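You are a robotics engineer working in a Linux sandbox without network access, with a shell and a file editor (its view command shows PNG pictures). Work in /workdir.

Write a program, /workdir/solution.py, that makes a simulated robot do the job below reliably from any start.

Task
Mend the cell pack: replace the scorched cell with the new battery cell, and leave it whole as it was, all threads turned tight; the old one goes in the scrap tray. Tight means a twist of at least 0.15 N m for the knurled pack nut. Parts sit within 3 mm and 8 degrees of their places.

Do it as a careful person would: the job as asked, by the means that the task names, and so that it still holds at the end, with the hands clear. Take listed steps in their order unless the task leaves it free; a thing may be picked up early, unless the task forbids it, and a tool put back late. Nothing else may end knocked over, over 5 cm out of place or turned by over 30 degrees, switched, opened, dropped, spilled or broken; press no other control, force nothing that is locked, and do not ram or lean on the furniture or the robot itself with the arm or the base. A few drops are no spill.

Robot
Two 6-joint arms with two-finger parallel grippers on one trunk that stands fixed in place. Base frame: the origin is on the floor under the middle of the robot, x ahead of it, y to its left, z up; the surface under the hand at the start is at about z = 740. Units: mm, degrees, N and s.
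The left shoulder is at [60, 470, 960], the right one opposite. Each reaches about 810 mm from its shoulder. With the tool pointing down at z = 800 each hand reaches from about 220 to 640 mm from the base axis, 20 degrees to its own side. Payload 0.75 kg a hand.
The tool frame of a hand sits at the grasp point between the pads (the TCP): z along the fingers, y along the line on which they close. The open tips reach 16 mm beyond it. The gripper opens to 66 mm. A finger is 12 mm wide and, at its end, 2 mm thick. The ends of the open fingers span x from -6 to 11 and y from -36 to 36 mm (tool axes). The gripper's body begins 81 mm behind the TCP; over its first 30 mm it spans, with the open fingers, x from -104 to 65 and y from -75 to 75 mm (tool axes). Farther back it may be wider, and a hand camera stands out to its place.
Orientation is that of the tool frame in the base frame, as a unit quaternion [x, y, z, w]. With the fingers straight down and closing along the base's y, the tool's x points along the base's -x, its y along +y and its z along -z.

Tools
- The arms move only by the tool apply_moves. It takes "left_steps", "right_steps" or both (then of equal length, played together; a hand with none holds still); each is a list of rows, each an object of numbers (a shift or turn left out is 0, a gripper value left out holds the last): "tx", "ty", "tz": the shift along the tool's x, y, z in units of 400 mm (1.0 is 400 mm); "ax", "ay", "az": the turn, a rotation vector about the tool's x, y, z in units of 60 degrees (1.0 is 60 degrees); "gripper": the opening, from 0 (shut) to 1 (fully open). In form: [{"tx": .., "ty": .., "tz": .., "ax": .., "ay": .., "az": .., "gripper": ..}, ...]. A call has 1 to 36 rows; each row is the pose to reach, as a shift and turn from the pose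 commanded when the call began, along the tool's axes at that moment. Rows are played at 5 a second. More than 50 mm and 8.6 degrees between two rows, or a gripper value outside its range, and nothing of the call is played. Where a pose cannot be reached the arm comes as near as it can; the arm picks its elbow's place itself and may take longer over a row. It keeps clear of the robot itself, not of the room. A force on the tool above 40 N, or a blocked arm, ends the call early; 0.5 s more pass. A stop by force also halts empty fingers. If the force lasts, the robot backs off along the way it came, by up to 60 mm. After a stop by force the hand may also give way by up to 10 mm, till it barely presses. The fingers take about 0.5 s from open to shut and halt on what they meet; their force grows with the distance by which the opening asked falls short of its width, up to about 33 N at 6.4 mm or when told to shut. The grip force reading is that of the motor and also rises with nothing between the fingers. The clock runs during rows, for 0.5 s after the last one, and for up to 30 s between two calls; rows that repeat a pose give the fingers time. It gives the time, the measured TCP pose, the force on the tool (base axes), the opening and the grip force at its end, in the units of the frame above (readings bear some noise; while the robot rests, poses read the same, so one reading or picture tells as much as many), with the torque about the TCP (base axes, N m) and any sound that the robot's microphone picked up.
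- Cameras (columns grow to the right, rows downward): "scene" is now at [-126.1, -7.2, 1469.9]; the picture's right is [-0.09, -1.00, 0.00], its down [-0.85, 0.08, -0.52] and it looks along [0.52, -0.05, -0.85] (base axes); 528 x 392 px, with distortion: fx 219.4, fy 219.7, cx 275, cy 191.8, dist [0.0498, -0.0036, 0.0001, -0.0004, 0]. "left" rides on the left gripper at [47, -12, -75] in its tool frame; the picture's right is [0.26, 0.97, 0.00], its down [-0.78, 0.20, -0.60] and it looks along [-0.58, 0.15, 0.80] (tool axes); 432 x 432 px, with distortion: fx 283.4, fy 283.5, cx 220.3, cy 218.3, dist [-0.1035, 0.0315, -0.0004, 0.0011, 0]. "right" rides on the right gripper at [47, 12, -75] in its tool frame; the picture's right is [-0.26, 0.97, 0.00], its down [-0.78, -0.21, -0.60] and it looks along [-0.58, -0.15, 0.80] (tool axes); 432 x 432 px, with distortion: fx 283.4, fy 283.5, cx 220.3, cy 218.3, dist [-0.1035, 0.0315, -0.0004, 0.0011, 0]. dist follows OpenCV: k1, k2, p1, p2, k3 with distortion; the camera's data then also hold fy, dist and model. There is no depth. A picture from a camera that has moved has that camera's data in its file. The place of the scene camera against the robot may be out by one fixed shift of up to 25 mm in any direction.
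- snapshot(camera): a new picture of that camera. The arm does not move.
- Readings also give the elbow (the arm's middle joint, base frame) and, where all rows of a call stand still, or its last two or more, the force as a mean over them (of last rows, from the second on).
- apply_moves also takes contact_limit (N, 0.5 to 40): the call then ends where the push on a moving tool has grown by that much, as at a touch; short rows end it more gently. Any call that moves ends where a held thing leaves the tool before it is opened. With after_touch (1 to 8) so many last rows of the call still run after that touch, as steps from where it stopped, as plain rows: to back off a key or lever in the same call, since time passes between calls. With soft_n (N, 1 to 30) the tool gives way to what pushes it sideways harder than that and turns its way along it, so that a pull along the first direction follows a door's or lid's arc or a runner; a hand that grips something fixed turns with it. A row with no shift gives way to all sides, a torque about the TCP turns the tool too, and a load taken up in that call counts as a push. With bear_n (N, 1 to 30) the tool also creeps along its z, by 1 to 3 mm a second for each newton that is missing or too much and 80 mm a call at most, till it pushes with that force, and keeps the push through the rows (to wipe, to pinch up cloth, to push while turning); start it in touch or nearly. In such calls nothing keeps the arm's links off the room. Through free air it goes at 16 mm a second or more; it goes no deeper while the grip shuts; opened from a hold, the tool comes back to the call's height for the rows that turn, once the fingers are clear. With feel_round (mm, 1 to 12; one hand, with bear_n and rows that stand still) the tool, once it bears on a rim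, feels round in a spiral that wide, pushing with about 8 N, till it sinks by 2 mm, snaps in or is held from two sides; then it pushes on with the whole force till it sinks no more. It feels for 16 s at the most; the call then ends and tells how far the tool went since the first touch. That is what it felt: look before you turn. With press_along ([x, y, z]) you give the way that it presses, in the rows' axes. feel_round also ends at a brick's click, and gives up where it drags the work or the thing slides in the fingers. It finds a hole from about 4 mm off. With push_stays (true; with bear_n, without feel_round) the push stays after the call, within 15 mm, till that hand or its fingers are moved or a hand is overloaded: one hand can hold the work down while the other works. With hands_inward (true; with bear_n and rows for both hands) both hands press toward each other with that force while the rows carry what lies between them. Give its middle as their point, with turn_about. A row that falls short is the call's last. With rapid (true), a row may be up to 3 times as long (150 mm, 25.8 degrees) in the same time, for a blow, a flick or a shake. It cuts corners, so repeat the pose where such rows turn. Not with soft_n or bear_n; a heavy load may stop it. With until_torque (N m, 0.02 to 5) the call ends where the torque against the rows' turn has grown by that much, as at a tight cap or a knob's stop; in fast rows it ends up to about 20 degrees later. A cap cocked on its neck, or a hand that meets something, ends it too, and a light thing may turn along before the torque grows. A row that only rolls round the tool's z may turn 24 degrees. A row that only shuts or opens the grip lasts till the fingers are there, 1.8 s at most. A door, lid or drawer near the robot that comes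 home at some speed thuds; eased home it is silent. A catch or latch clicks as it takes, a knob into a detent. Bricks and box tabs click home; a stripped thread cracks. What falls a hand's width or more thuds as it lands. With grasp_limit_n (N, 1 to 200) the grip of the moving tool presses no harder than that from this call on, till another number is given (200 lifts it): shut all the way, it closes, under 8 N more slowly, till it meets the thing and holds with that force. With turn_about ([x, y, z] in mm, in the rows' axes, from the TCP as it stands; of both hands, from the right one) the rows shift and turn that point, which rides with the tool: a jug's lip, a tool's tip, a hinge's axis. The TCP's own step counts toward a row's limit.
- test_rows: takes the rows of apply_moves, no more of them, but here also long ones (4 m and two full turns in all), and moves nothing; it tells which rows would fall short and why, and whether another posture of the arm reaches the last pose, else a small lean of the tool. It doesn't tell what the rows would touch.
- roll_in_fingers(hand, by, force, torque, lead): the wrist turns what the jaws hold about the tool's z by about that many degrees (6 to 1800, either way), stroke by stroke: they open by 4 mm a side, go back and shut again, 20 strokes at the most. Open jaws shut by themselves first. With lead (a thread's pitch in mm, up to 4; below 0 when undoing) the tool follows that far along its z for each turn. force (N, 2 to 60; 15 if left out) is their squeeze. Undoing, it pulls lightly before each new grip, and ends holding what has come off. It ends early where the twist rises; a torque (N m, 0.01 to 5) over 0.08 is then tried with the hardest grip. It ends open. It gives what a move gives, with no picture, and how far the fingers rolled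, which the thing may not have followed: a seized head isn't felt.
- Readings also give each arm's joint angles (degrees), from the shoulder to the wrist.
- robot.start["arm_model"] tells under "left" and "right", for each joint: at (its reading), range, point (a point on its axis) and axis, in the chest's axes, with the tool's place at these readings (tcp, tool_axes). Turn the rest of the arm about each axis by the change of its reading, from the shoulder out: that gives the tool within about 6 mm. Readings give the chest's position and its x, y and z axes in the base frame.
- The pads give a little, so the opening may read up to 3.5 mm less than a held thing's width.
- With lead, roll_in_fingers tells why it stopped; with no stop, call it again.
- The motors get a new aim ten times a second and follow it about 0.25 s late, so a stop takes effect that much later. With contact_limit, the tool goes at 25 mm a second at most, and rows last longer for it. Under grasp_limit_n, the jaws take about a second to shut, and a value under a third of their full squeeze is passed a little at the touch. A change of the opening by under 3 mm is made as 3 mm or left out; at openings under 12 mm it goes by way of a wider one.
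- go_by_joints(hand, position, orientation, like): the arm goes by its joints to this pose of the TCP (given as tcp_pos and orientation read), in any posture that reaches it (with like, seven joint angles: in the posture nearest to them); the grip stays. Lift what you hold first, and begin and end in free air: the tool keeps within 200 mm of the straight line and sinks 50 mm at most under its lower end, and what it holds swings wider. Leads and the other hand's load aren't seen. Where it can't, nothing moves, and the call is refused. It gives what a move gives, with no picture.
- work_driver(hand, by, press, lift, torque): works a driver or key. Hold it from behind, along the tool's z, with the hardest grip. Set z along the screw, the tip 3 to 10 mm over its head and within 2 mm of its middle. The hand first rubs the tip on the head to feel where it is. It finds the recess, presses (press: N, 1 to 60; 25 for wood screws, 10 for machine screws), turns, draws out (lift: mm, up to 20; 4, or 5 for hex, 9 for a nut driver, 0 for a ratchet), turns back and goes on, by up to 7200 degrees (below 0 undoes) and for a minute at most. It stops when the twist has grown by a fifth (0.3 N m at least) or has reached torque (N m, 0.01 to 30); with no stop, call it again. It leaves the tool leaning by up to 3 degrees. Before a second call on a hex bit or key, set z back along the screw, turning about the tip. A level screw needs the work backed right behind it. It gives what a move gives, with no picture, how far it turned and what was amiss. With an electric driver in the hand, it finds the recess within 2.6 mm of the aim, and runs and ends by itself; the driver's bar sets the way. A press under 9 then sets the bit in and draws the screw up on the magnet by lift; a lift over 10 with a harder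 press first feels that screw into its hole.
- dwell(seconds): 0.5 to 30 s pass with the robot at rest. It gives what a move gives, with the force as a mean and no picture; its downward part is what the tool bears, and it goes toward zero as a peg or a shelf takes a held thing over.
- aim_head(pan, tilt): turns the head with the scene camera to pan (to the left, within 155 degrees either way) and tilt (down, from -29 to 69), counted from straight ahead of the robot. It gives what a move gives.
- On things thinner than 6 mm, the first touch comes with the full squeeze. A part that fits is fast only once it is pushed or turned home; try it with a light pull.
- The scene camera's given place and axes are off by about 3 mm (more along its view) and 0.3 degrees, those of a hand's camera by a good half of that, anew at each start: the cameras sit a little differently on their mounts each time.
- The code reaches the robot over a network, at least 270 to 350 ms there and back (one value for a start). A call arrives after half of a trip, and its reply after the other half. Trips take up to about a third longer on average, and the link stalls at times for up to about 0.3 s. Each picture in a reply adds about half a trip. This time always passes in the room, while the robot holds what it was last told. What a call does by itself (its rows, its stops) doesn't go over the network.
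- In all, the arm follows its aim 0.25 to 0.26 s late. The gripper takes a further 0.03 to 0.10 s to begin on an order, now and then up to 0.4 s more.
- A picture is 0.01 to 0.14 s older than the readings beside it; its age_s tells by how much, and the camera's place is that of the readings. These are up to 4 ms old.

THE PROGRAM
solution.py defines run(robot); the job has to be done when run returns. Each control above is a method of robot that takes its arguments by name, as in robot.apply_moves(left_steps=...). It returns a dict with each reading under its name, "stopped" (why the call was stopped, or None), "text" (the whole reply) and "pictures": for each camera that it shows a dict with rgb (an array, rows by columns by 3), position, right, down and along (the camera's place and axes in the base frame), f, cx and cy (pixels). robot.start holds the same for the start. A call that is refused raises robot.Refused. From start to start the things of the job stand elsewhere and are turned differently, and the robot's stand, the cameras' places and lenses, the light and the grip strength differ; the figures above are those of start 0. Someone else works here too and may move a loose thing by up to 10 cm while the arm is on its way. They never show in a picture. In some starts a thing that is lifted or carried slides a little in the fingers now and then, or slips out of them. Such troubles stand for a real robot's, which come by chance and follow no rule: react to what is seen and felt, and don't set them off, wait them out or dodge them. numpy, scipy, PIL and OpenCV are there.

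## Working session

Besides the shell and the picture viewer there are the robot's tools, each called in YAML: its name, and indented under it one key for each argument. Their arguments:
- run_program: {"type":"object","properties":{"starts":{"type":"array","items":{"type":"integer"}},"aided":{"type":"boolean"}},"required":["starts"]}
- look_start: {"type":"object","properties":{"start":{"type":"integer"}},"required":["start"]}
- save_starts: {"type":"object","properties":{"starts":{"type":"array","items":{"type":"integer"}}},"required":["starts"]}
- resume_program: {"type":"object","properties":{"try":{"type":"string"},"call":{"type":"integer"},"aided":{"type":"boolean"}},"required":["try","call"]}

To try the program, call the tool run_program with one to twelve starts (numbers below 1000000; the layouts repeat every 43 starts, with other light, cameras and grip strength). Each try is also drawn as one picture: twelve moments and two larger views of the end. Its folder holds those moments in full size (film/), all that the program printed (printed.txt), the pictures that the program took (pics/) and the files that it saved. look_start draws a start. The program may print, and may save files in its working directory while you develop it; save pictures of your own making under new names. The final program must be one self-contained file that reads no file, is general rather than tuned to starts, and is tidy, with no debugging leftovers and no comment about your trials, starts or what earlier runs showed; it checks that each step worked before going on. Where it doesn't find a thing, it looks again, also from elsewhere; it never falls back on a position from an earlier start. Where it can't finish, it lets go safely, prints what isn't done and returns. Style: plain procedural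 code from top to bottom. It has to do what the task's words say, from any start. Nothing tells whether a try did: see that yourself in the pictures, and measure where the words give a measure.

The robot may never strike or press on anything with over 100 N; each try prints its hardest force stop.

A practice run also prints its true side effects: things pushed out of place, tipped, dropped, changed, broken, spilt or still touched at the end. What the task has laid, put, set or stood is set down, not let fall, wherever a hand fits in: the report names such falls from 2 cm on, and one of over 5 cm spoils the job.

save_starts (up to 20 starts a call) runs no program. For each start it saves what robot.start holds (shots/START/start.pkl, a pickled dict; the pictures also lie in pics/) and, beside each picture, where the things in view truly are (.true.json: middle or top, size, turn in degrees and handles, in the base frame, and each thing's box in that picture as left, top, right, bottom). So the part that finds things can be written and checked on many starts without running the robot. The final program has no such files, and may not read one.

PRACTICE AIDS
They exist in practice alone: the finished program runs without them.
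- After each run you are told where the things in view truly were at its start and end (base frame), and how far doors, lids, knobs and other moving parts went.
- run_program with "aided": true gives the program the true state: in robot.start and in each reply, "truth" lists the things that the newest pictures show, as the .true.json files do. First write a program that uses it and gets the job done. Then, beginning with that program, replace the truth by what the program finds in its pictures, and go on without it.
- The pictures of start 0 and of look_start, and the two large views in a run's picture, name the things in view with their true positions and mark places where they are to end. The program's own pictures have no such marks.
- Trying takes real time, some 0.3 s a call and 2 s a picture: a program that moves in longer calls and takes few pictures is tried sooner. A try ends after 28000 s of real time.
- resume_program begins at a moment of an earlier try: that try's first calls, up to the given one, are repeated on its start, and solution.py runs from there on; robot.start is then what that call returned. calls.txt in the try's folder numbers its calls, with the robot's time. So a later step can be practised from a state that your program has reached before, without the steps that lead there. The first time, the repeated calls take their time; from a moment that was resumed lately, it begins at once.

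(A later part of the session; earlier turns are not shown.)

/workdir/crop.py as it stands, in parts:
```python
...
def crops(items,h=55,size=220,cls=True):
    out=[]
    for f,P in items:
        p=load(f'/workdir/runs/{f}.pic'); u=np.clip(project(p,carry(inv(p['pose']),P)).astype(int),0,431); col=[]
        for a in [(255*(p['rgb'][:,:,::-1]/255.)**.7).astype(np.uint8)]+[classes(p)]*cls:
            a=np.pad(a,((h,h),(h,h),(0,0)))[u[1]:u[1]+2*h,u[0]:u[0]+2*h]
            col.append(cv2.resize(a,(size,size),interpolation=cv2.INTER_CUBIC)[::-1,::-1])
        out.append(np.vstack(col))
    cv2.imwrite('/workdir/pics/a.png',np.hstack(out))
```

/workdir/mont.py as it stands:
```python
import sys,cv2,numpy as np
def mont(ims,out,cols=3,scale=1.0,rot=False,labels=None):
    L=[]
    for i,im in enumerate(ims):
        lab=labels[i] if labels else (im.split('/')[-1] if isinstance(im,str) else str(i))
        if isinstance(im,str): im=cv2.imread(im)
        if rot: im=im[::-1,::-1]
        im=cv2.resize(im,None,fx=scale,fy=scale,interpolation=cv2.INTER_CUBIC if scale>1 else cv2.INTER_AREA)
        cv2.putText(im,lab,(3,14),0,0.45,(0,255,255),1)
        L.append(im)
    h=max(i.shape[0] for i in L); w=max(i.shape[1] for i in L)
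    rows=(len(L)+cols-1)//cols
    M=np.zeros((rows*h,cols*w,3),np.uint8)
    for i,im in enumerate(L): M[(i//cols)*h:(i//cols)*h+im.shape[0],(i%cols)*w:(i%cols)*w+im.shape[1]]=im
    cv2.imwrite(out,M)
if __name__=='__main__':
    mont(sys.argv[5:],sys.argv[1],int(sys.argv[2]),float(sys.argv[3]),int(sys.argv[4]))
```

View /workdir/runs/045_start30/film.png

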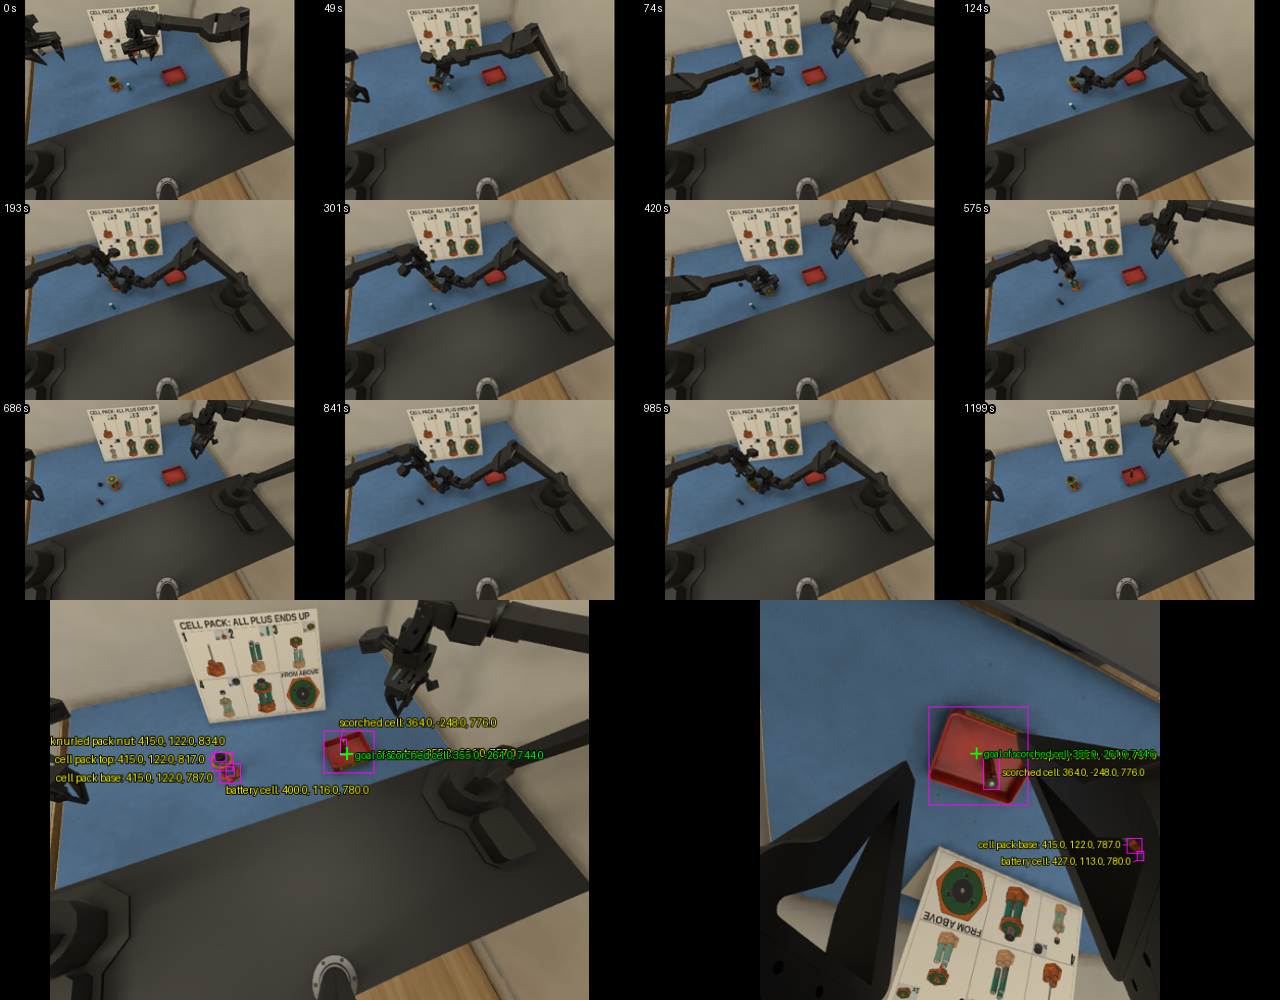

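View /workdir/runs/045_start35/film.png

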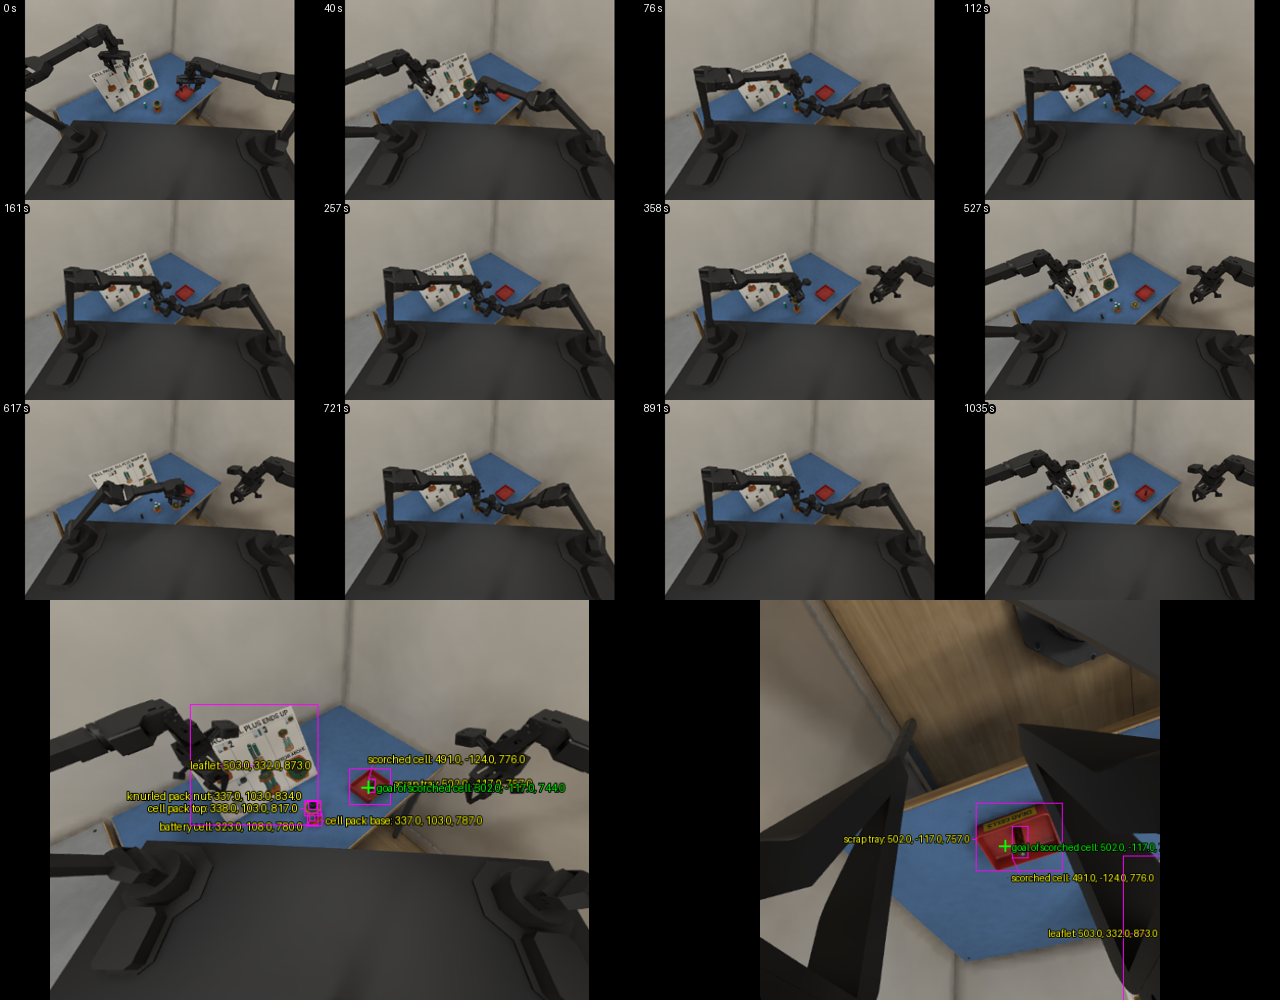

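```bash
cd /workdir; ls runs/045_start30 runs/045_start30/film; ls runs/045_start30/pics | wc -l; ls runs/045_start30/pics | grep png | tr '\n' ' ' | sed 's/.png//g'; head -5 runs/045_start30/calls.txt; df -h /workdir | tail -1
```

```text
runs/045_start30:
calls.txt
film
film.png
pics
printed.txt
solution.py

runs/045_start30/film:
00_0s.png
01_49s.png
02_74s.png
03_124s.png
04_193s.png
05_301s.png
06_420s.png
07_575s.png
08_686s.png
09_841s.png
10_985s.png
11_1199s.png
180
000_left 000_right 000_scene 003_scene 005_left 009_left 013_left 015_left 021_right 024_right 028_right 030_right 034_right 038_scene 039_scene 043_left 060_left 078_left 086_right 101_left 113_left 120_left 132_left 139_left 145_left 157_left 167_left 178_left 188_left 200_left 209_left 219_left 232_left 240_left 253_left 269_left 282_left 302_left 319_left 322_left 325_left 348_left 363_left 365_left 379_left 382_left 407_left 411_left 428_left 432_left 461_left 467_right 485_left 515_scene 518_left 521_left 524_left 530_right 547_left 549_left 564_scene 567_left 570_left 575_right 587_left 605_left 624_left 633_left 641_left 650_left 659_left 664_left 670_left 675_left 681_left 691_left 696_left 704_left 710_left 717_left 722_left 727_left 747_left 769_left 772_left 785_left 802_left 807_right 829_right 843_right 1 2.1 s apply_moves
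2 4.6 s apply_moves
3 5.0 s snapshot
4 9.2 s apply_moves
5 9.7 s snapshot
/dev/vda        252G  6.2G   75G   8% /
```

```bash
cd /workdir && cat > pv.py <<'E'
import sys,cv2,numpy as np,glob
d=sys.argv[1]; ims=[]
for n in sys.argv[2:]:
    f=glob.glob(f'/workdir/runs/{d}/pics/{int(n):03d}_*.png')[0]
    im=cv2.imread(f); im=cv2.resize(im,(400,int(400*im.shape[0]/im.shape[1]))); im=cv2.copyMakeBorder(im,0,400-im.shape[0],0,0,0)
    cv2.putText(im,f.split('/')[-1][:-4],(4,16),0,.55,(0,255,255),1); ims.append(im)
while len(ims)%3: ims.append(0*ims[0])
cv2.imwrite('/workdir/pics/a.png',np.vstack([np.hstack(ims[k:k+3]) for k in range(0,len(ims),3)]))
E
python3 pv.py 045_start30 461 485 515 518 521 524 547 549 564; ls runs/045_start35/pics | grep png | tr '\n' ' ' | sed 's/.png//g'; ls -la --time-style=full-iso runs/045_start35/pics | sed -n '4p;$p'
```

```text
000_left 000_right 000_scene 003_scene 005_left 009_left 013_left 015_left 021_right 024_right 027_right 029_right 033_right 037_scene 038_scene 043_right 058_left 071_left 081_left 094_left 104_left 112_left 118_left 130_left 147_left 159_left 171_left 179_left 189_left 198_left 217_left 230_left 247_left 260_left 282_left 300_left 304_left 308_left 328_left 344_left 347_left 365_left 369_left 396_left 400_left 413_scene 416_left 421_right 443_right 461_right 466_left 487_left 489_left 514_left 520_right 533_left 553_left 568_left 576_left 581_left 592_left 602_left 618_left 627_left 634_left 639_left 645_left 650_left 655_left 660_left 665_left 671_left 676_left 688_left 716_left 721_right 739_right 754_right -rw-r--r-- 1 agent agent    272 1970-01-01 00:00:00.000000000 +0000 000_left.json
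-rw-r--r-- 1 agent agent 220233 1970-01-01 00:00:00.000000000 +0000 754_right.png
```

View /workdir/pics/a.png

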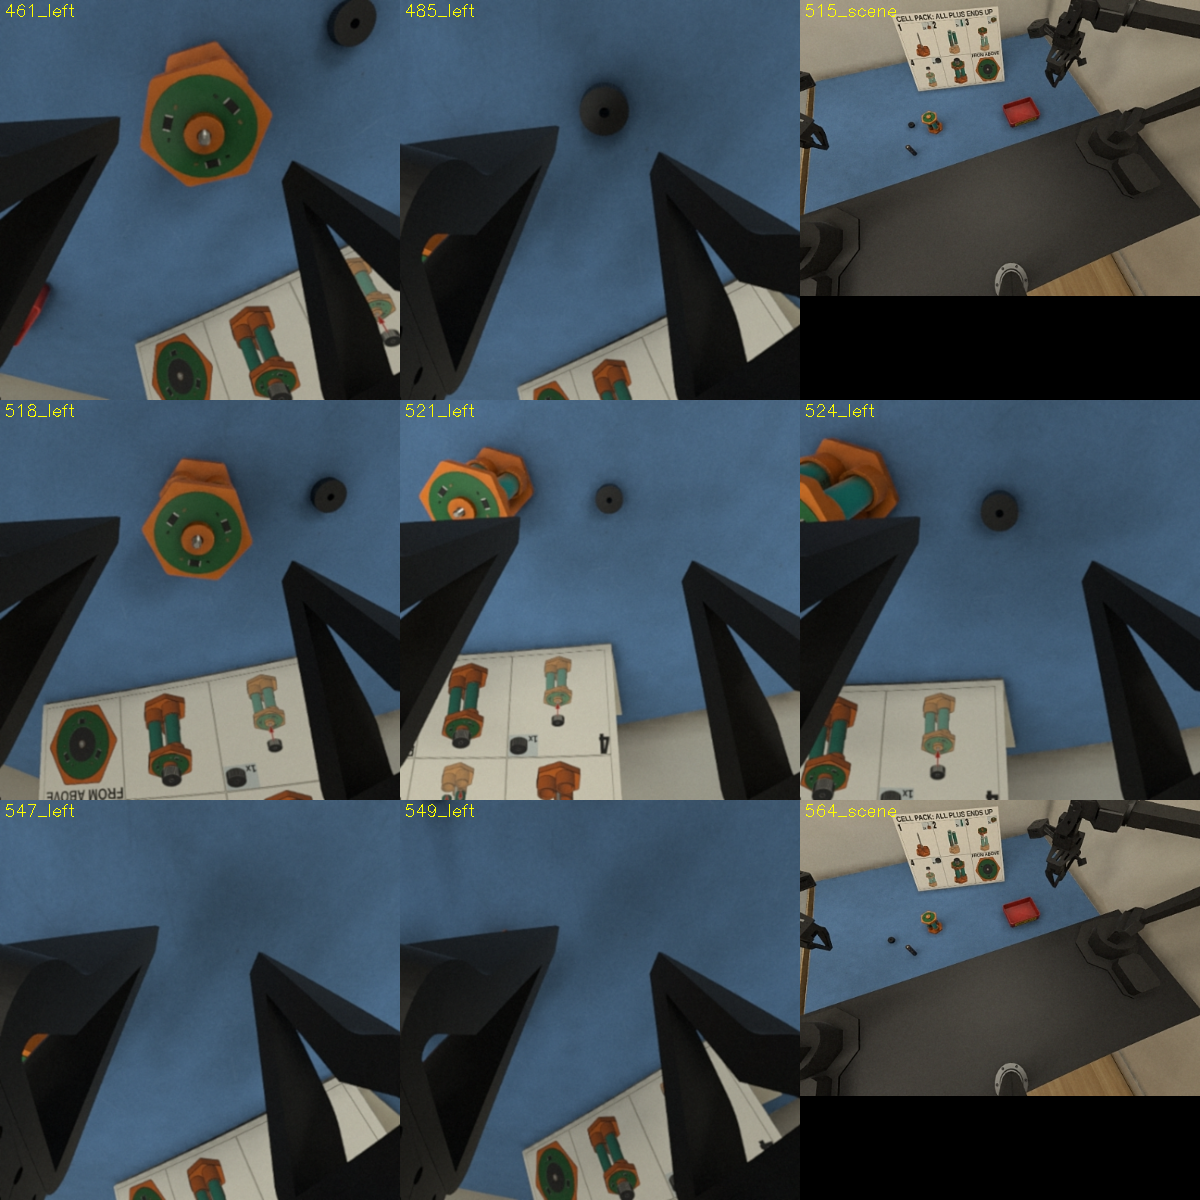

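```bash
cd /workdir && python3 pv.py 045_start35 300 396 400 413 421 461
```

```text
(no output)
```

View /workdir/pics/a.png

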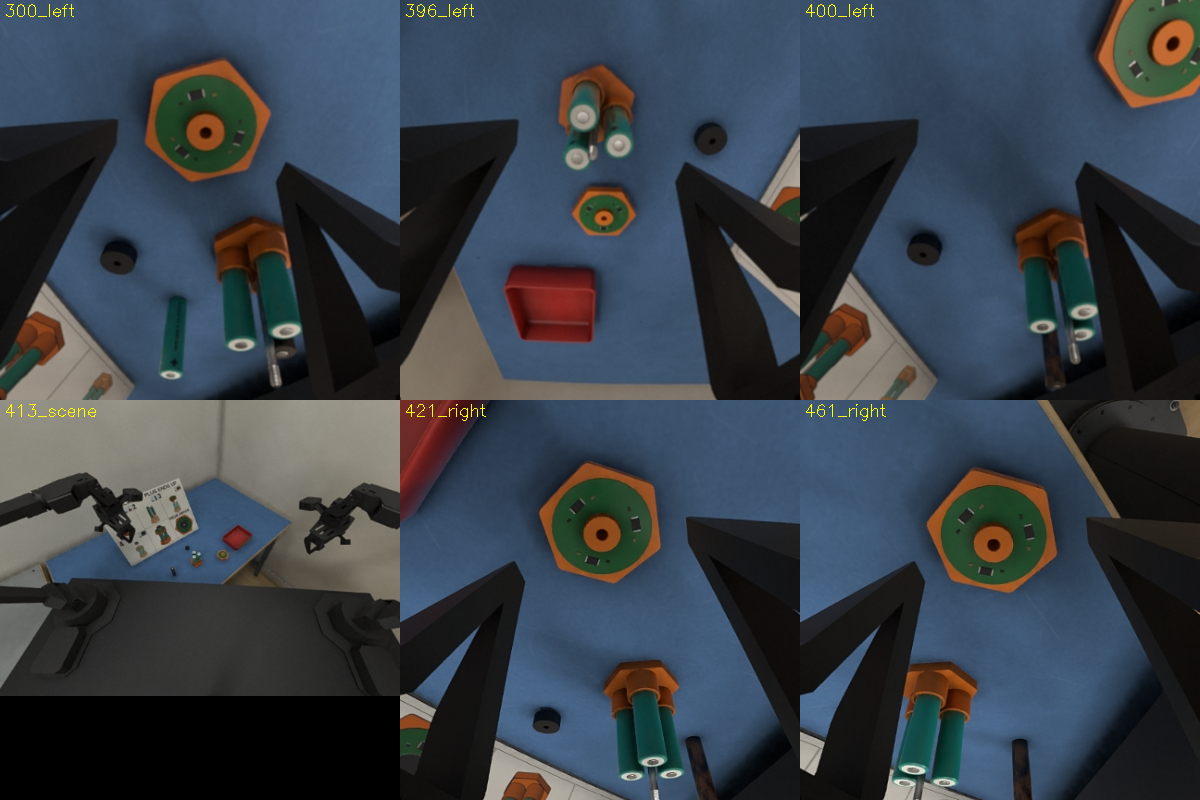

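```bash
cd /workdir && echo "import sys; sys.path.insert(0,'/workdir'); exec(open('/workdir/dev.py').read())" > solution.py
```

```text
(no output)
```

run_program:
  starts: [36,37,38,39,45,48,51,54,57,61,67,72]

```text
start 36: the program ran to its end; ended at 1033 s after 693 calls; force stops 0; side effects: none; picture: runs/046_start36/film.png
truly, at the start (base frame, mm): cell pack base middle [445.0, 82.0, 787.0], turned -111.0 degrees; battery cell middle [448.0, 67.0, 780.0], turned -111.0 degrees; battery cell middle [367.0, 12.0, 772.0], turned 90.0 degrees; cell pack top middle [445.0, 82.0, 817.0], turned -111.0 degrees; knurled pack nut middle [445.0, 82.0, 834.0], turned -111.0 degrees; scorched cell middle [431.0, 88.0, 780.0], turned -111.0 degrees; scrap top [498.0, -215.0, 744.0], turned -105.0 degrees; scrap tray middle [498.0, -215.0, 757.0], turned -105.0 degrees; leaflet middle [696.0, 111.0, 873.0], turned -80.0 degrees
truly, at the end (base frame, mm): cell pack base middle [444.0, 89.0, 787.0], turned -110.0 degrees; battery cell middle [446.0, 74.0, 780.0], turned -112.0 degrees; battery cell middle [429.0, 94.0, 780.0], turned 101.0 degrees; cell pack top middle [444.0, 89.0, 817.0], turned -109.0 degrees; knurled pack nut middle [444.0, 89.0, 834.0], turned -12.0 degrees; scorched cell middle [485.0, -214.0, 776.0], turned -119.0 degrees; scrap top [498.0, -215.0, 744.0], turned -105.0 degrees; scrap tray middle [498.0, -215.0, 757.0], turned -105.0 degrees
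the nut bears a twist of 0.31 N m
the pack is mended

start 37: the program ran to its end; ended at 932 s after 621 calls; force stops 0; side effects: none; picture: runs/046_start37/film.png
truly, at the start (base frame, mm): cell pack base middle [433.0, 82.0, 787.0], turned -78.0 degrees; battery cell middle [444.0, 70.0, 780.0], turned -78.0 degrees; battery cell middle [438.0, 96.0, 780.0], turned -78.0 degrees; battery cell middle [549.0, 151.0, 772.0], turned -145.0 degrees; cell pack top middle [433.0, 82.0, 817.0], turned -78.0 degrees; knurled pack nut middle [433.0, 82.0, 834.0], turned -78.0 degrees; scorched cell middle [418.0, 78.0, 780.0], turned -78.0 degrees; scrap top [455.0, -260.0, 744.0], turned -69.0 degrees; scrap tray middle [455.0, -260.0, 757.0], turned -69.0 degrees; leaflet middle [717.0, 90.0, 873.0], turned -101.0 degrees
truly, at the end (base frame, mm): cell pack base middle [432.0, 89.0, 787.0], turned -75.0 degrees; battery cell middle [443.0, 78.0, 780.0], turned -77.0 degrees; battery cell middle [436.0, 104.0, 780.0], turned -79.0 degrees; battery cell middle [417.0, 85.0, 780.0], turned -87.0 degrees; cell pack top middle [432.0, 89.0, 817.0], turned -74.0 degrees; knurled pack nut middle [431.0, 89.0, 834.0], turned 108.0 degrees; scorched cell middle [449.0, -264.0, 776.0], turned -57.0 degrees; scrap top [455.0, -260.0, 744.0], turned -69.0 degrees; scrap tray middle [455.0, -260.0, 757.0], turned -69.0 degrees
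the scorched cell met something on its way down
the nut bears a twist of 0.35 N m
the pack is mended

start 38: the program ran to its end; ended at 937 s after 658 calls; force stops 0; side effects: none; picture: runs/046_start38/film.png
truly, at the start (base frame, mm): cell pack base middle [397.0, 43.0, 787.0], turned -114.0 degrees; battery cell middle [398.0, 27.0, 780.0], turned -114.0 degrees; battery cell middle [468.0, 105.0, 772.0], turned 50.0 degrees; cell pack top middle [397.0, 43.0, 817.0], turned -114.0 degrees; knurled pack nut middle [397.0, 43.0, 834.0], turned -114.0 degrees; scorched cell middle [382.0, 49.0, 780.0], turned -114.0 degrees; scrap top [331.0, -164.0, 744.0], turned -101.0 degrees; scrap tray middle [331.0, -164.0, 757.0], turned -101.0 degrees; leaflet middle [656.0, 122.0, 873.0], turned -72.0 degrees
truly, at the end (base frame, mm): cell pack base middle [399.0, 48.0, 787.0], turned -112.0 degrees; battery cell middle [401.0, 32.0, 780.0], turned -111.0 degrees; battery cell middle [384.0, 53.0, 780.0], turned -1.0 degrees; cell pack top middle [399.0, 48.0, 817.0], turned -110.0 degrees; knurled pack nut middle [399.0, 48.0, 834.0], turned 62.0 degrees; scorched cell middle [318.0, -116.0, 776.0], turned -112.0 degrees; scrap top [331.0, -164.0, 744.0], turned -101.0 degrees; scrap tray middle [331.0, -164.0, 757.0], turned -101.0 degrees
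the nut bears a twist of 0.28 N m
the pack is mended

start 39: the program ran to its end; ended at 1200 s after 800 calls; force stops 0; side effects: none; picture: runs/046_start39/film.png
truly, at the start (base frame, mm): cell pack base middle [319.0, 72.0, 787.0], turned -84.0 degrees; battery cell middle [328.0, 59.0, 780.0], turned -84.0 degrees; battery cell middle [325.0, 86.0, 780.0], turned -84.0 degrees; battery cell middle [478.0, 57.0, 772.0], turned 72.0 degrees; cell pack top middle [319.0, 72.0, 817.0], turned -84.0 degrees; knurled pack nut middle [319.0, 72.0, 834.0], turned -84.0 degrees; scorched cell middle [303.0, 70.0, 780.0], turned -84.0 degrees; scrap top [404.0, -114.0, 744.0], turned -32.0 degrees; scrap tray middle [404.0, -114.0, 757.0], turned -32.0 degrees; leaflet middle [618.0, -128.0, 873.0], turned -88.0 degrees
truly, at the end (base frame, mm): cell pack base middle [323.0, 74.0, 787.0], turned -98.0 degrees; battery cell middle [308.0, 77.0, 780.0], turned 158.0 degrees; cell pack top middle [324.0, 75.0, 817.0], turned -97.0 degrees; knurled pack nut middle [323.0, 75.0, 834.0], turned 58.0 degrees; scorched cell middle [408.0, -109.0, 753.0], turned -119.0 degrees; scrap top [408.0, -112.0, 744.0], turned -32.0 degrees; scrap tray middle [408.0, -112.0, 757.0], turned -32.0 degrees
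the nut bears a twist of 0.35 N m
the left hand can't get to its place
the scorched cell doesn't stay in place
the scorched cell doesn't stay in place
the pack is mended

start 45: the program ran to its end; ended at 1038 s after 696 calls; force stops 0; side effects: none; picture: runs/046_start45/film.png
truly, at the start (base frame, mm): cell pack base middle [363.0, 88.0, 787.0], turned -26.0 degrees; battery cell middle [379.0, 89.0, 780.0], turned -26.0 degrees; battery cell middle [355.0, 101.0, 780.0], turned -26.0 degrees; battery cell middle [331.0, -66.0, 772.0], turned -6.0 degrees; cell pack top middle [363.0, 88.0, 817.0], turned -26.0 degrees; knurled pack nut middle [363.0, 88.0, 834.0], turned -26.0 degrees; scorched cell middle [357.0, 74.0, 780.0], turned -26.0 degrees; scrap top [263.0, -221.0, 744.0], turned -80.0 degrees; scrap tray middle [263.0, -221.0, 757.0], turned -80.0 degrees; leaflet middle [564.0, -88.0, 873.0], turned -93.0 degrees
truly, at the end (base frame, mm): cell pack base middle [363.0, 94.0, 787.0], turned -24.0 degrees; battery cell middle [354.0, 106.0, 780.0], turned -25.0 degrees; battery cell middle [357.0, 80.0, 780.0], turned 65.0 degrees; cell pack top middle [363.0, 94.0, 817.0], turned -23.0 degrees; knurled pack nut middle [363.0, 94.0, 834.0], turned 23.0 degrees; scorched cell middle [248.0, -205.0, 776.0], turned -28.0 degrees; scrap top [263.0, -221.0, 744.0], turned -80.0 degrees; scrap tray middle [263.0, -221.0, 757.0], turned -80.0 degrees; leaflet middle [564.0, -88.0, 873.0], turned -93.0 degrees
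the nut bears a twist of 0.27 N m
the pack is mended

start 48: the program ran to its end; ended at 933 s after 603 calls; force stops 0; side effects: none; picture: runs/046_start48/film.png
truly, at the start (base frame, mm): cell pack base middle [309.0, 252.0, 787.0], turned -72.0 degrees; battery cell middle [312.0, 267.0, 780.0], turned -72.0 degrees; battery cell middle [332.0, 346.0, 772.0], turned -15.0 degrees; cell pack top middle [309.0, 252.0, 817.0], turned -72.0 degrees; knurled pack nut middle [309.0, 252.0, 834.0], turned -72.0 degrees; scorched cell middle [294.0, 247.0, 780.0], turned -72.0 degrees; scrap top [284.0, 92.0, 744.0], turned -38.0 degrees; scrap tray middle [284.0, 92.0, 757.0], turned -38.0 degrees; leaflet middle [424.0, 515.0, 873.0], turned -36.0 degrees
truly, at the end (base frame, mm): cell pack base middle [334.0, 234.0, 787.0], turned -53.0 degrees; battery cell middle [322.0, 224.0, 780.0], turned 7.0 degrees; cell pack top middle [335.0, 234.0, 817.0], turned -51.0 degrees; knurled pack nut middle [334.0, 234.0, 834.0], turned -137.0 degrees; scorched cell middle [287.0, 96.0, 776.0], turned -59.0 degrees; scrap top [284.0, 92.0, 744.0], turned -38.0 degrees; leaflet middle [424.0, 515.0, 873.0], turned -36.0 degrees; scrap tray middle [284.0, 92.0, 757.0], turned -38.0 degrees
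the nut bears a twist of 0.37 N m
the pack is mended

start 51: the program ran to its end; ended at 1013 s after 656 calls; force stops 0; side effects: none; picture: runs/046_start51/film.png
truly, at the start (base frame, mm): cell pack base middle [381.0, 106.0, 787.0], turned -77.0 degrees; battery cell middle [392.0, 95.0, 780.0], turned -77.0 degrees; battery cell middle [386.0, 121.0, 780.0], turned -77.0 degrees; battery cell middle [200.0, 62.0, 772.0], turned 28.0 degrees; cell pack top middle [381.0, 106.0, 817.0], turned -77.0 degrees; knurled pack nut middle [381.0, 106.0, 834.0], turned -77.0 degrees; scorched cell middle [366.0, 103.0, 780.0], turned -77.0 degrees; scrap top [362.0, -93.0, 744.0], turned 124.0 degrees; scrap tray middle [362.0, -93.0, 757.0], turned 124.0 degrees; leaflet middle [633.0, -36.0, 873.0], turned -86.0 degrees
truly, at the end (base frame, mm): cell pack base middle [399.0, 122.0, 787.0], turned -76.0 degrees; battery cell middle [410.0, 111.0, 780.0], turned -77.0 degrees; battery cell middle [384.0, 118.0, 780.0], turned -110.0 degrees; cell pack top middle [399.0, 122.0, 817.0], turned -75.0 degrees; knurled pack nut middle [399.0, 122.0, 834.0], turned 51.0 degrees; scorched cell middle [333.0, -61.0, 776.0], turned 52.0 degrees; scrap top [362.0, -93.0, 744.0], turned 124.0 degrees; scrap tray middle [362.0, -93.0, 757.0], turned 124.0 degrees
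the nut bears a twist of 0.27 N m
the pack is mended

start 54: the program ran to its end; ended at 1062 s after 700 calls; force stops 0; side effects: none; picture: runs/046_start54/film.png
truly, at the start (base frame, mm): cell pack base middle [264.0, -3.0, 787.0], turned -57.0 degrees; battery cell middle [278.0, -10.0, 780.0], turned -57.0 degrees; battery cell middle [266.0, 67.0, 772.0], turned -51.0 degrees; cell pack top middle [264.0, -3.0, 817.0], turned -57.0 degrees; knurled pack nut middle [264.0, -3.0, 834.0], turned -57.0 degrees; scorched cell middle [251.0, -11.0, 780.0], turned -57.0 degrees; scrap top [353.0, -183.0, 744.0], turned -109.0 degrees; scrap tray middle [353.0, -183.0, 757.0], turned -109.0 degrees; leaflet middle [656.0, 42.0, 873.0], turned -82.0 degrees
truly, at the end (base frame, mm): cell pack base middle [264.0, -9.0, 787.0], turned -61.0 degrees; battery cell middle [277.0, -17.0, 780.0], turned -64.0 degrees; battery cell middle [264.0, 7.0, 780.0], turned -60.0 degrees; battery cell middle [250.0, -16.0, 780.0], turned 71.0 degrees; cell pack top middle [264.0, -9.0, 817.0], turned -60.0 degrees; knurled pack nut middle [264.0, -9.0, 834.0], turned 12.0 degrees; scorched cell middle [350.0, -180.0, 776.0], turned -56.0 degrees; scrap top [353.0, -183.0, 744.0], turned -109.0 degrees; scrap tray middle [353.0, -183.0, 757.0], turned -109.0 degrees
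the nut bears a twist of 0.30 N m
the pack is mended

start 57: the program ran to its end; ended at 1029 s after 723 calls; force stops 0; side effects: none; picture: runs/046_start57/film.png
truly, at the start (base frame, mm): cell pack base middle [291.0, -24.0, 787.0], turned -59.0 degrees; battery cell middle [291.0, -8.0, 780.0], turned -59.0 degrees; battery cell middle [362.0, 164.0, 772.0], turned -72.0 degrees; cell pack top middle [291.0, -24.0, 817.0], turned -59.0 degrees; knurled pack nut middle [291.0, -24.0, 834.0], turned -59.0 degrees; scorched cell middle [277.0, -32.0, 780.0], turned -59.0 degrees; scrap top [477.0, 45.0, 744.0], turned -42.0 degrees; scrap tray middle [477.0, 45.0, 757.0], turned -42.0 degrees; leaflet middle [694.0, 53.0, 873.0], turned -86.0 degrees
truly, at the end (base frame, mm): cell pack base middle [295.0, -21.0, 787.0], turned -61.0 degrees; battery cell middle [295.0, -5.0, 780.0], turned -61.0 degrees; battery cell middle [282.0, -29.0, 780.0], turned -130.0 degrees; cell pack top middle [295.0, -21.0, 817.0], turned -59.0 degrees; knurled pack nut middle [295.0, -21.0, 834.0], turned 76.0 degrees; scorched cell middle [479.0, 41.0, 776.0], turned 4.0 degrees; scrap top [477.0, 45.0, 744.0], turned -42.0 degrees
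the nut bears a twist of 0.37 N m
the pack is mended

start 61: the program ran to its end; ended at 1246 s after 849 calls; force stops 0; side effects: none; picture: runs/046_start61/film.png
truly, at the start (base frame, mm): cell pack base middle [287.0, 95.0, 787.0], turned -82.0 degrees; battery cell middle [433.0, -164.0, 772.0], turned 163.0 degrees; cell pack top middle [287.0, 95.0, 817.0], turned -82.0 degrees; knurled pack nut middle [287.0, 95.0, 834.0], turned -82.0 degrees; scorched cell middle [272.0, 93.0, 780.0], turned -82.0 degrees; scrap top [309.0, -86.0, 744.0], turned 48.0 degrees; scrap tray middle [309.0, -86.0, 757.0], turned 48.0 degrees; leaflet middle [608.0, 35.0, 873.0], turned -85.0 degrees
truly, at the end (base frame, mm): cell pack base middle [283.0, 112.0, 787.0], turned -98.0 degrees; battery cell middle [268.0, 113.0, 780.0], turned 156.0 degrees; cell pack top middle [283.0, 112.0, 817.0], turned -97.0 degrees; knurled pack nut middle [283.0, 112.0, 834.0], turned 58.0 degrees; scorched cell middle [464.0, 10.0, 749.0], turned -156.0 degrees; scrap top [340.0, -2.0, 744.0], turned 56.0 degrees; scrap tray middle [340.0, -2.0, 757.0], turned 56.0 degrees
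the nut bears a twist of 0.28 N m
row 1 steps farther than a row can; nothing moved
the left arm was stopped on its way
the place for the scorched cell has changed
the scorched cell is not where it was
the scorched cell doesn't stay in place
the scorched cell doesn't stay in place
the left arm was stopped on its way
not done: put the scorched cell in the scrap tray; put the pack back; bring the hands clear

start 67: the program ran to its end; ended at 1014 s after 678 calls; force stops 0; side effects: none; picture: runs/046_start67/film.png
truly, at the start (base frame, mm): cell pack base middle [360.0, -54.0, 787.0], turned -107.0 degrees; battery cell middle [364.0, -69.0, 780.0], turned -107.0 degrees; battery cell middle [468.0, 52.0, 772.0], turned 146.0 degrees; cell pack top middle [360.0, -54.0, 817.0], turned -107.0 degrees; knurled pack nut middle [360.0, -54.0, 834.0], turned -107.0 degrees; scorched cell middle [346.0, -50.0, 780.0], turned -107.0 degrees; scrap top [411.0, -233.0, 744.0], turned -106.0 degrees; scrap tray middle [411.0, -233.0, 757.0], turned -106.0 degrees; leaflet middle [690.0, -112.0, 873.0], turned -102.0 degrees
truly, at the end (base frame, mm): cell pack base middle [361.0, -61.0, 787.0], turned -106.0 degrees; battery cell middle [365.0, -76.0, 780.0], turned -109.0 degrees; battery cell middle [372.0, -50.0, 780.0], turned -106.0 degrees; battery cell middle [346.0, -56.0, 780.0], turned 85.0 degrees; cell pack top middle [361.0, -61.0, 817.0], turned -105.0 degrees; knurled pack nut middle [361.0, -60.0, 834.0], turned 166.0 degrees; scorched cell middle [423.0, -225.0, 776.0], turned -97.0 degrees; scrap top [411.0, -233.0, 744.0], turned -106.0 degrees; scrap tray middle [411.0, -233.0, 757.0], turned -106.0 degrees
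the nut bears a twist of 0.35 N m
the pack is mended

start 72: the program ran to its end; ended at 1189 s after 780 calls; force stops 0; side effects: none; picture: runs/046_start72/film.png
truly, at the start (base frame, mm): cell pack base middle [242.0, 70.0, 787.0], turned -41.0 degrees; battery cell middle [331.0, 43.0, 772.0], turned 96.0 degrees; cell pack top middle [242.0, 70.0, 817.0], turned -41.0 degrees; knurled pack nut middle [242.0, 70.0, 834.0], turned -41.0 degrees; scrap top [351.0, -107.0, 744.0], turned -178.0 degrees; scrap tray middle [351.0, -107.0, 757.0], turned -178.0 degrees; leaflet middle [603.0, -110.0, 873.0], turned -96.0 degrees
truly, at the end (base frame, mm): cell pack base middle [247.0, 62.0, 787.0], turned -43.0 degrees; battery cell middle [263.0, 59.0, 780.0], turned -45.0 degrees; battery cell middle [242.0, 77.0, 780.0], turned -45.0 degrees; cell pack top middle [247.0, 62.0, 817.0], turned -41.0 degrees; knurled pack nut middle [247.0, 62.0, 834.0], turned 23.0 degrees; scorched cell middle [340.0, -111.0, 776.0], turned -47.0 degrees; scrap top [351.0, -107.0, 744.0], turned -178.0 degrees; scrap tray middle [351.0, -107.0, 757.0], turned -178.0 degrees
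the fingers missed the nut
the nut is not where it was
the nut bears a twist of 0.34 N m
the pack is mended
```

```bash
cd /workdir; grep -n "STEP" runs/046_start61/o.txt | cut -c1-200; awk '$1>=880' runs/046_start61/o.txt | grep -E "SETBACK|TAKE|DOWN|#|pic|fit old|load|spot tray|STEP|clipped" | sed 's/  */ /g' | cut -c1-200 | tail -90
```

```text
4:0.0 STEP 0 find the things {}
58:52.5 STEP 1 take the nut off {'leaflet': (508, 23, 740, -85), 'tray': (308, -85, 740, 48), 'pack': (287, 92, 740, 66), 'new': (432, -164, 740, 0)}
219:374.3 STEP 2 take the top off {'leaflet': (508, 23, 740, -85), 'tray': (308, -85, 740, 48), 'new': (432, -164, 740, 0), 'pack': (284, 102, 739, 56), 'nut': (319, 201, 739, 0)}
257:423.0 STEP 3 take the scorched cell out {'leaflet': (508, 23, 740, -85), 'tray': (308, -85, 740, 48), 'new': (432, -164, 740, 0), 'pack': (283, 102, 740, 55), 'nut': (319, 201, 739, 0), 'top': (37
340:540.4 STEP 4 put the new cell in {'leaflet': (508, 23, 740, -85), 'tray': (308, -85, 740, 48), 'pack': (283, 103, 740, 176), 'nut': (319, 201, 739, 0), 'top': (378, 141, 740, 59), 'new': (375, 19,
394:608.2 STEP 5 put the top back {'leaflet': (508, 23, 740, -85), 'tray': (308, -85, 740, 48), 'pack': (283, 103, 740, 175), 'nut': (319, 201, 739, 0), 'top': (378, 141, 740, 59), 'old': (442, 57, 73
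452:673.1 STEP 6 screw the nut tight {'leaflet': (508, 23, 740, -85), 'tray': (308, -85, 740, 48), 'pack': (282, 103, 740, 176), 'nut': (319, 201, 739, 0), 'old': (442, 57, 739, 0)}
601:988.2 STEP 7 put the scorched cell in the scrap tray {'leaflet': (508, 23, 740, -85), 'tray': (308, -85, 740, 48), 'pack': (284, 107, 739, 177), 'old': (442, 57, 739, 0)}
1097.6 fit old 0.6 73 [440.69 57.39 748.98] 89.99 True False
1097.6 fit old 0.61 71 [440.29 58. 749.1 ] 89.99 True False
1097.6 fit old 0.48 30 [ 690.19 -221.06 749.19] 90.0 True True
1097.6 fit old 0.69 76 [409.35 123.38 760.8 ] 85.19 True False
1097.6 fit old 0.46 11 [420.95 121.73 744.85] 48.98 True False
1097.6 fit old 0.91 109 [413.96 114.61 743.2 ] 84.49 False False
1107.4 pic 764
1111.1 pic 766
1111.1 SETBACK the scorched cell is not where it was
1128.2 clipped left [-12.9 1.26 7.19 -0.76 -1.42 -0.63]
1128.2 pic 775
1128.2 spot tray 340.71 -3.0 55.81 1.0
1132.6 pic 778
1136.7 pic 781
1136.7 fit old 0.85 104 [476.86 -24.81 749.11] 89.99 True False
1136.7 fit old 0.69 20 [477.17 -24.82 749.2 ] 90.0 True False
1136.7 fit old 0.86 99 [476.1 -23.26 749.19] 90.0 True False
1139.4 pic 783
1139.4 fit old 0.55 66 [476.98 -24.28 748.97] 89.98 True False
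1139.4 fit old 0.47 17 [480.29 -23.96 749.1 ] 90.0 True False
1139.4 fit old 0.54 65 [476.95 -24.23 749.06] 89.99 True False
1139.4 fit old 0.53 19 [479.63 -24.16 749.2 ] 90.0 True False
1139.4 fit old 0.95 116 [450.05 33.42 749.11] 89.49 True False
1139.4 fit old 0.92 107 [447.74 36.08 755.48] 90.44 True False
1144.6 pic 786
1144.6 fit old 0.72 63 [472.15 -17.6 759.02] 82.23 True False
1156.7 pic 791
1156.7 fit old 0.67 82 [474.82 -26.23 761.5 ] 93.54 True False
1159.9 pic 794
1159.9 fit old 0.45 50 [479.24 -33.7 761.43] 93.54 True False
1159.9 fit old 0.48 58 [477.08 -26.4 749.16] 89.99 True False
1159.9 fit old 0.55 62 [477.02 -26.36 749.15] 89.99 True False
1159.9 fit old 0.73 16 [450.58 34.89 744.02] 46.88 True False
1159.9 fit old 0.82 99 [453.73 23.15 758.81] 84.07 True False
1159.9 fit old 0.69 77 [456.61 15.51 760.88] 84.56 True False
1164.2 pic 797
1164.2 fit old 0.9 110 [452.82 26.53 754.66] 85.23 False False
1164.2 fit old 0.78 28 [453.28 25.27 758.35] 86.53 True False
1164.2 fit old 0.94 103 [453.63 23.64 757.11] 86.83 True False
1164.2 SETBACK the scorched cell doesn't stay in place
1176.1 pic 805
1176.1 spot tray 340.71 -3.0 55.81 1.0
1180.5 pic 808
1189.5 pic 813
1189.5 fit old 0.47 55 [449.81 29.89 757.06] 86.83 True False
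1189.5 fit old 0.52 54 [476.14 -24.42 749.14] 90.0 True False
1189.5 fit old 0.55 65 [476.17 -24.47 749.14] 90.0 True False
1189.5 fit old 0.72 88 [478.4 -21.4 740.29] 61.5 False False
1189.5 fit old 0.79 92 [477.49 -22.51 742.99] 72.06 False False
1189.5 fit old 0.98 119 [451.31 33.88 747.55] 80.48 True False
1189.5 fit old 0.47 17 [456.59 34.56 744.91] 71.86 True False
1189.5 fit old 0.96 111 [450.39 32.46 750.99] 84.71 True False
1196.1 pic 816
1196.1 fit old 0.88 105 [449.39 38.78 743.42] 82.03 False False
1196.1 fit old 0.91 102 [451.82 29.14 752.95] 89.02 True False
1197.7 pic 818
1197.7 fit old 0.47 57 [453.04 29.05 752.83] 89.01 True False
1197.7 fit old 0.5 18 [459.18 32.58 752.94] 89.02 True False
1197.7 fit old 0.52 58 [453.2 27.92 752.85] 89.01 True False
1197.7 fit old 0.5 61 [477.02 -26.12 749.07] 90.0 True False
1197.7 fit old 0.47 17 [475.69 -25.24 749.19] 90.0 True False
1197.7 fit old 0.5 55 [477.28 -26.68 749.13] 89.99 True False
1197.7 fit old 0.85 104 [454.76 20.2 759.7 ] 82.59 True False
1197.7 fit old 0.83 90 [456.15 17.18 758.71] 80.36 True False
1201.8 pic 821
1201.8 fit old 0.93 113 [453.23 25.42 755.53] 84.58 False False
1201.8 fit old 0.5 18 [445.52 17.53 755.91] 78.61 True False
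1201.8 fit old 0.95 104 [454.28 21.66 758.75] 85.91 True False
1203.5 pic 823
1203.5 fit old 0.48 53 [455.55 21.47 758.7 ] 85.91 True False
1203.5 fit old 0.54 66 [476.77 -26.18 749.13] 89.99 True False
1203.5 fit old 0.72 26 [475.54 -25.07 749.18] 90.0 True False
1203.5 fit old 0.55 61 [476.97 -26.7 749.14] 89.99 True False
1203.5 SETBACK the scorched cell doesn't stay in place
1217.1 pic 832
1217.1 spot tray 340.67 -3.17 55.62 1.0
1221.5 pic 835
1225.4 pic 838
1225.4 fit old 0.5 60 [476.9 -24.3 749.05] 89.99 True False
1225.4 fit old 0.51 62 [476.85 -24.24 749.06] 89.99 True False
1225.4 fit old 0.95 115 [450.19 33.06 746.96] 88.1 True False
1225.4 fit old 0.9 108 [450.54 33.78 742.79] 81.88 False False
1230.3 pic 841
1230.3 fit old 0.86 77 [471.44 -15.98 761.4 ] 83.25 False False
1230.3 fit old 0.7 63 [472.02 -16.99 759.59] 81.84 True False
1234.0 clipped left [-6.19 -5.8 37.86 -2.3 -2.77 -0.15]
1234.0 SETBACK the left arm was stopped on its way
1238.8 clipped left [-6.14 -3.77 32.74 -2.31 -2.93 -0.18]
1240.0 clipped left [-5.75 -3.2 35.27 -2.34 -3.12 -0.16]
1245.6 clipped left [-12.08 4.21 0.47 -0.54 -1.13 -0.05]
```

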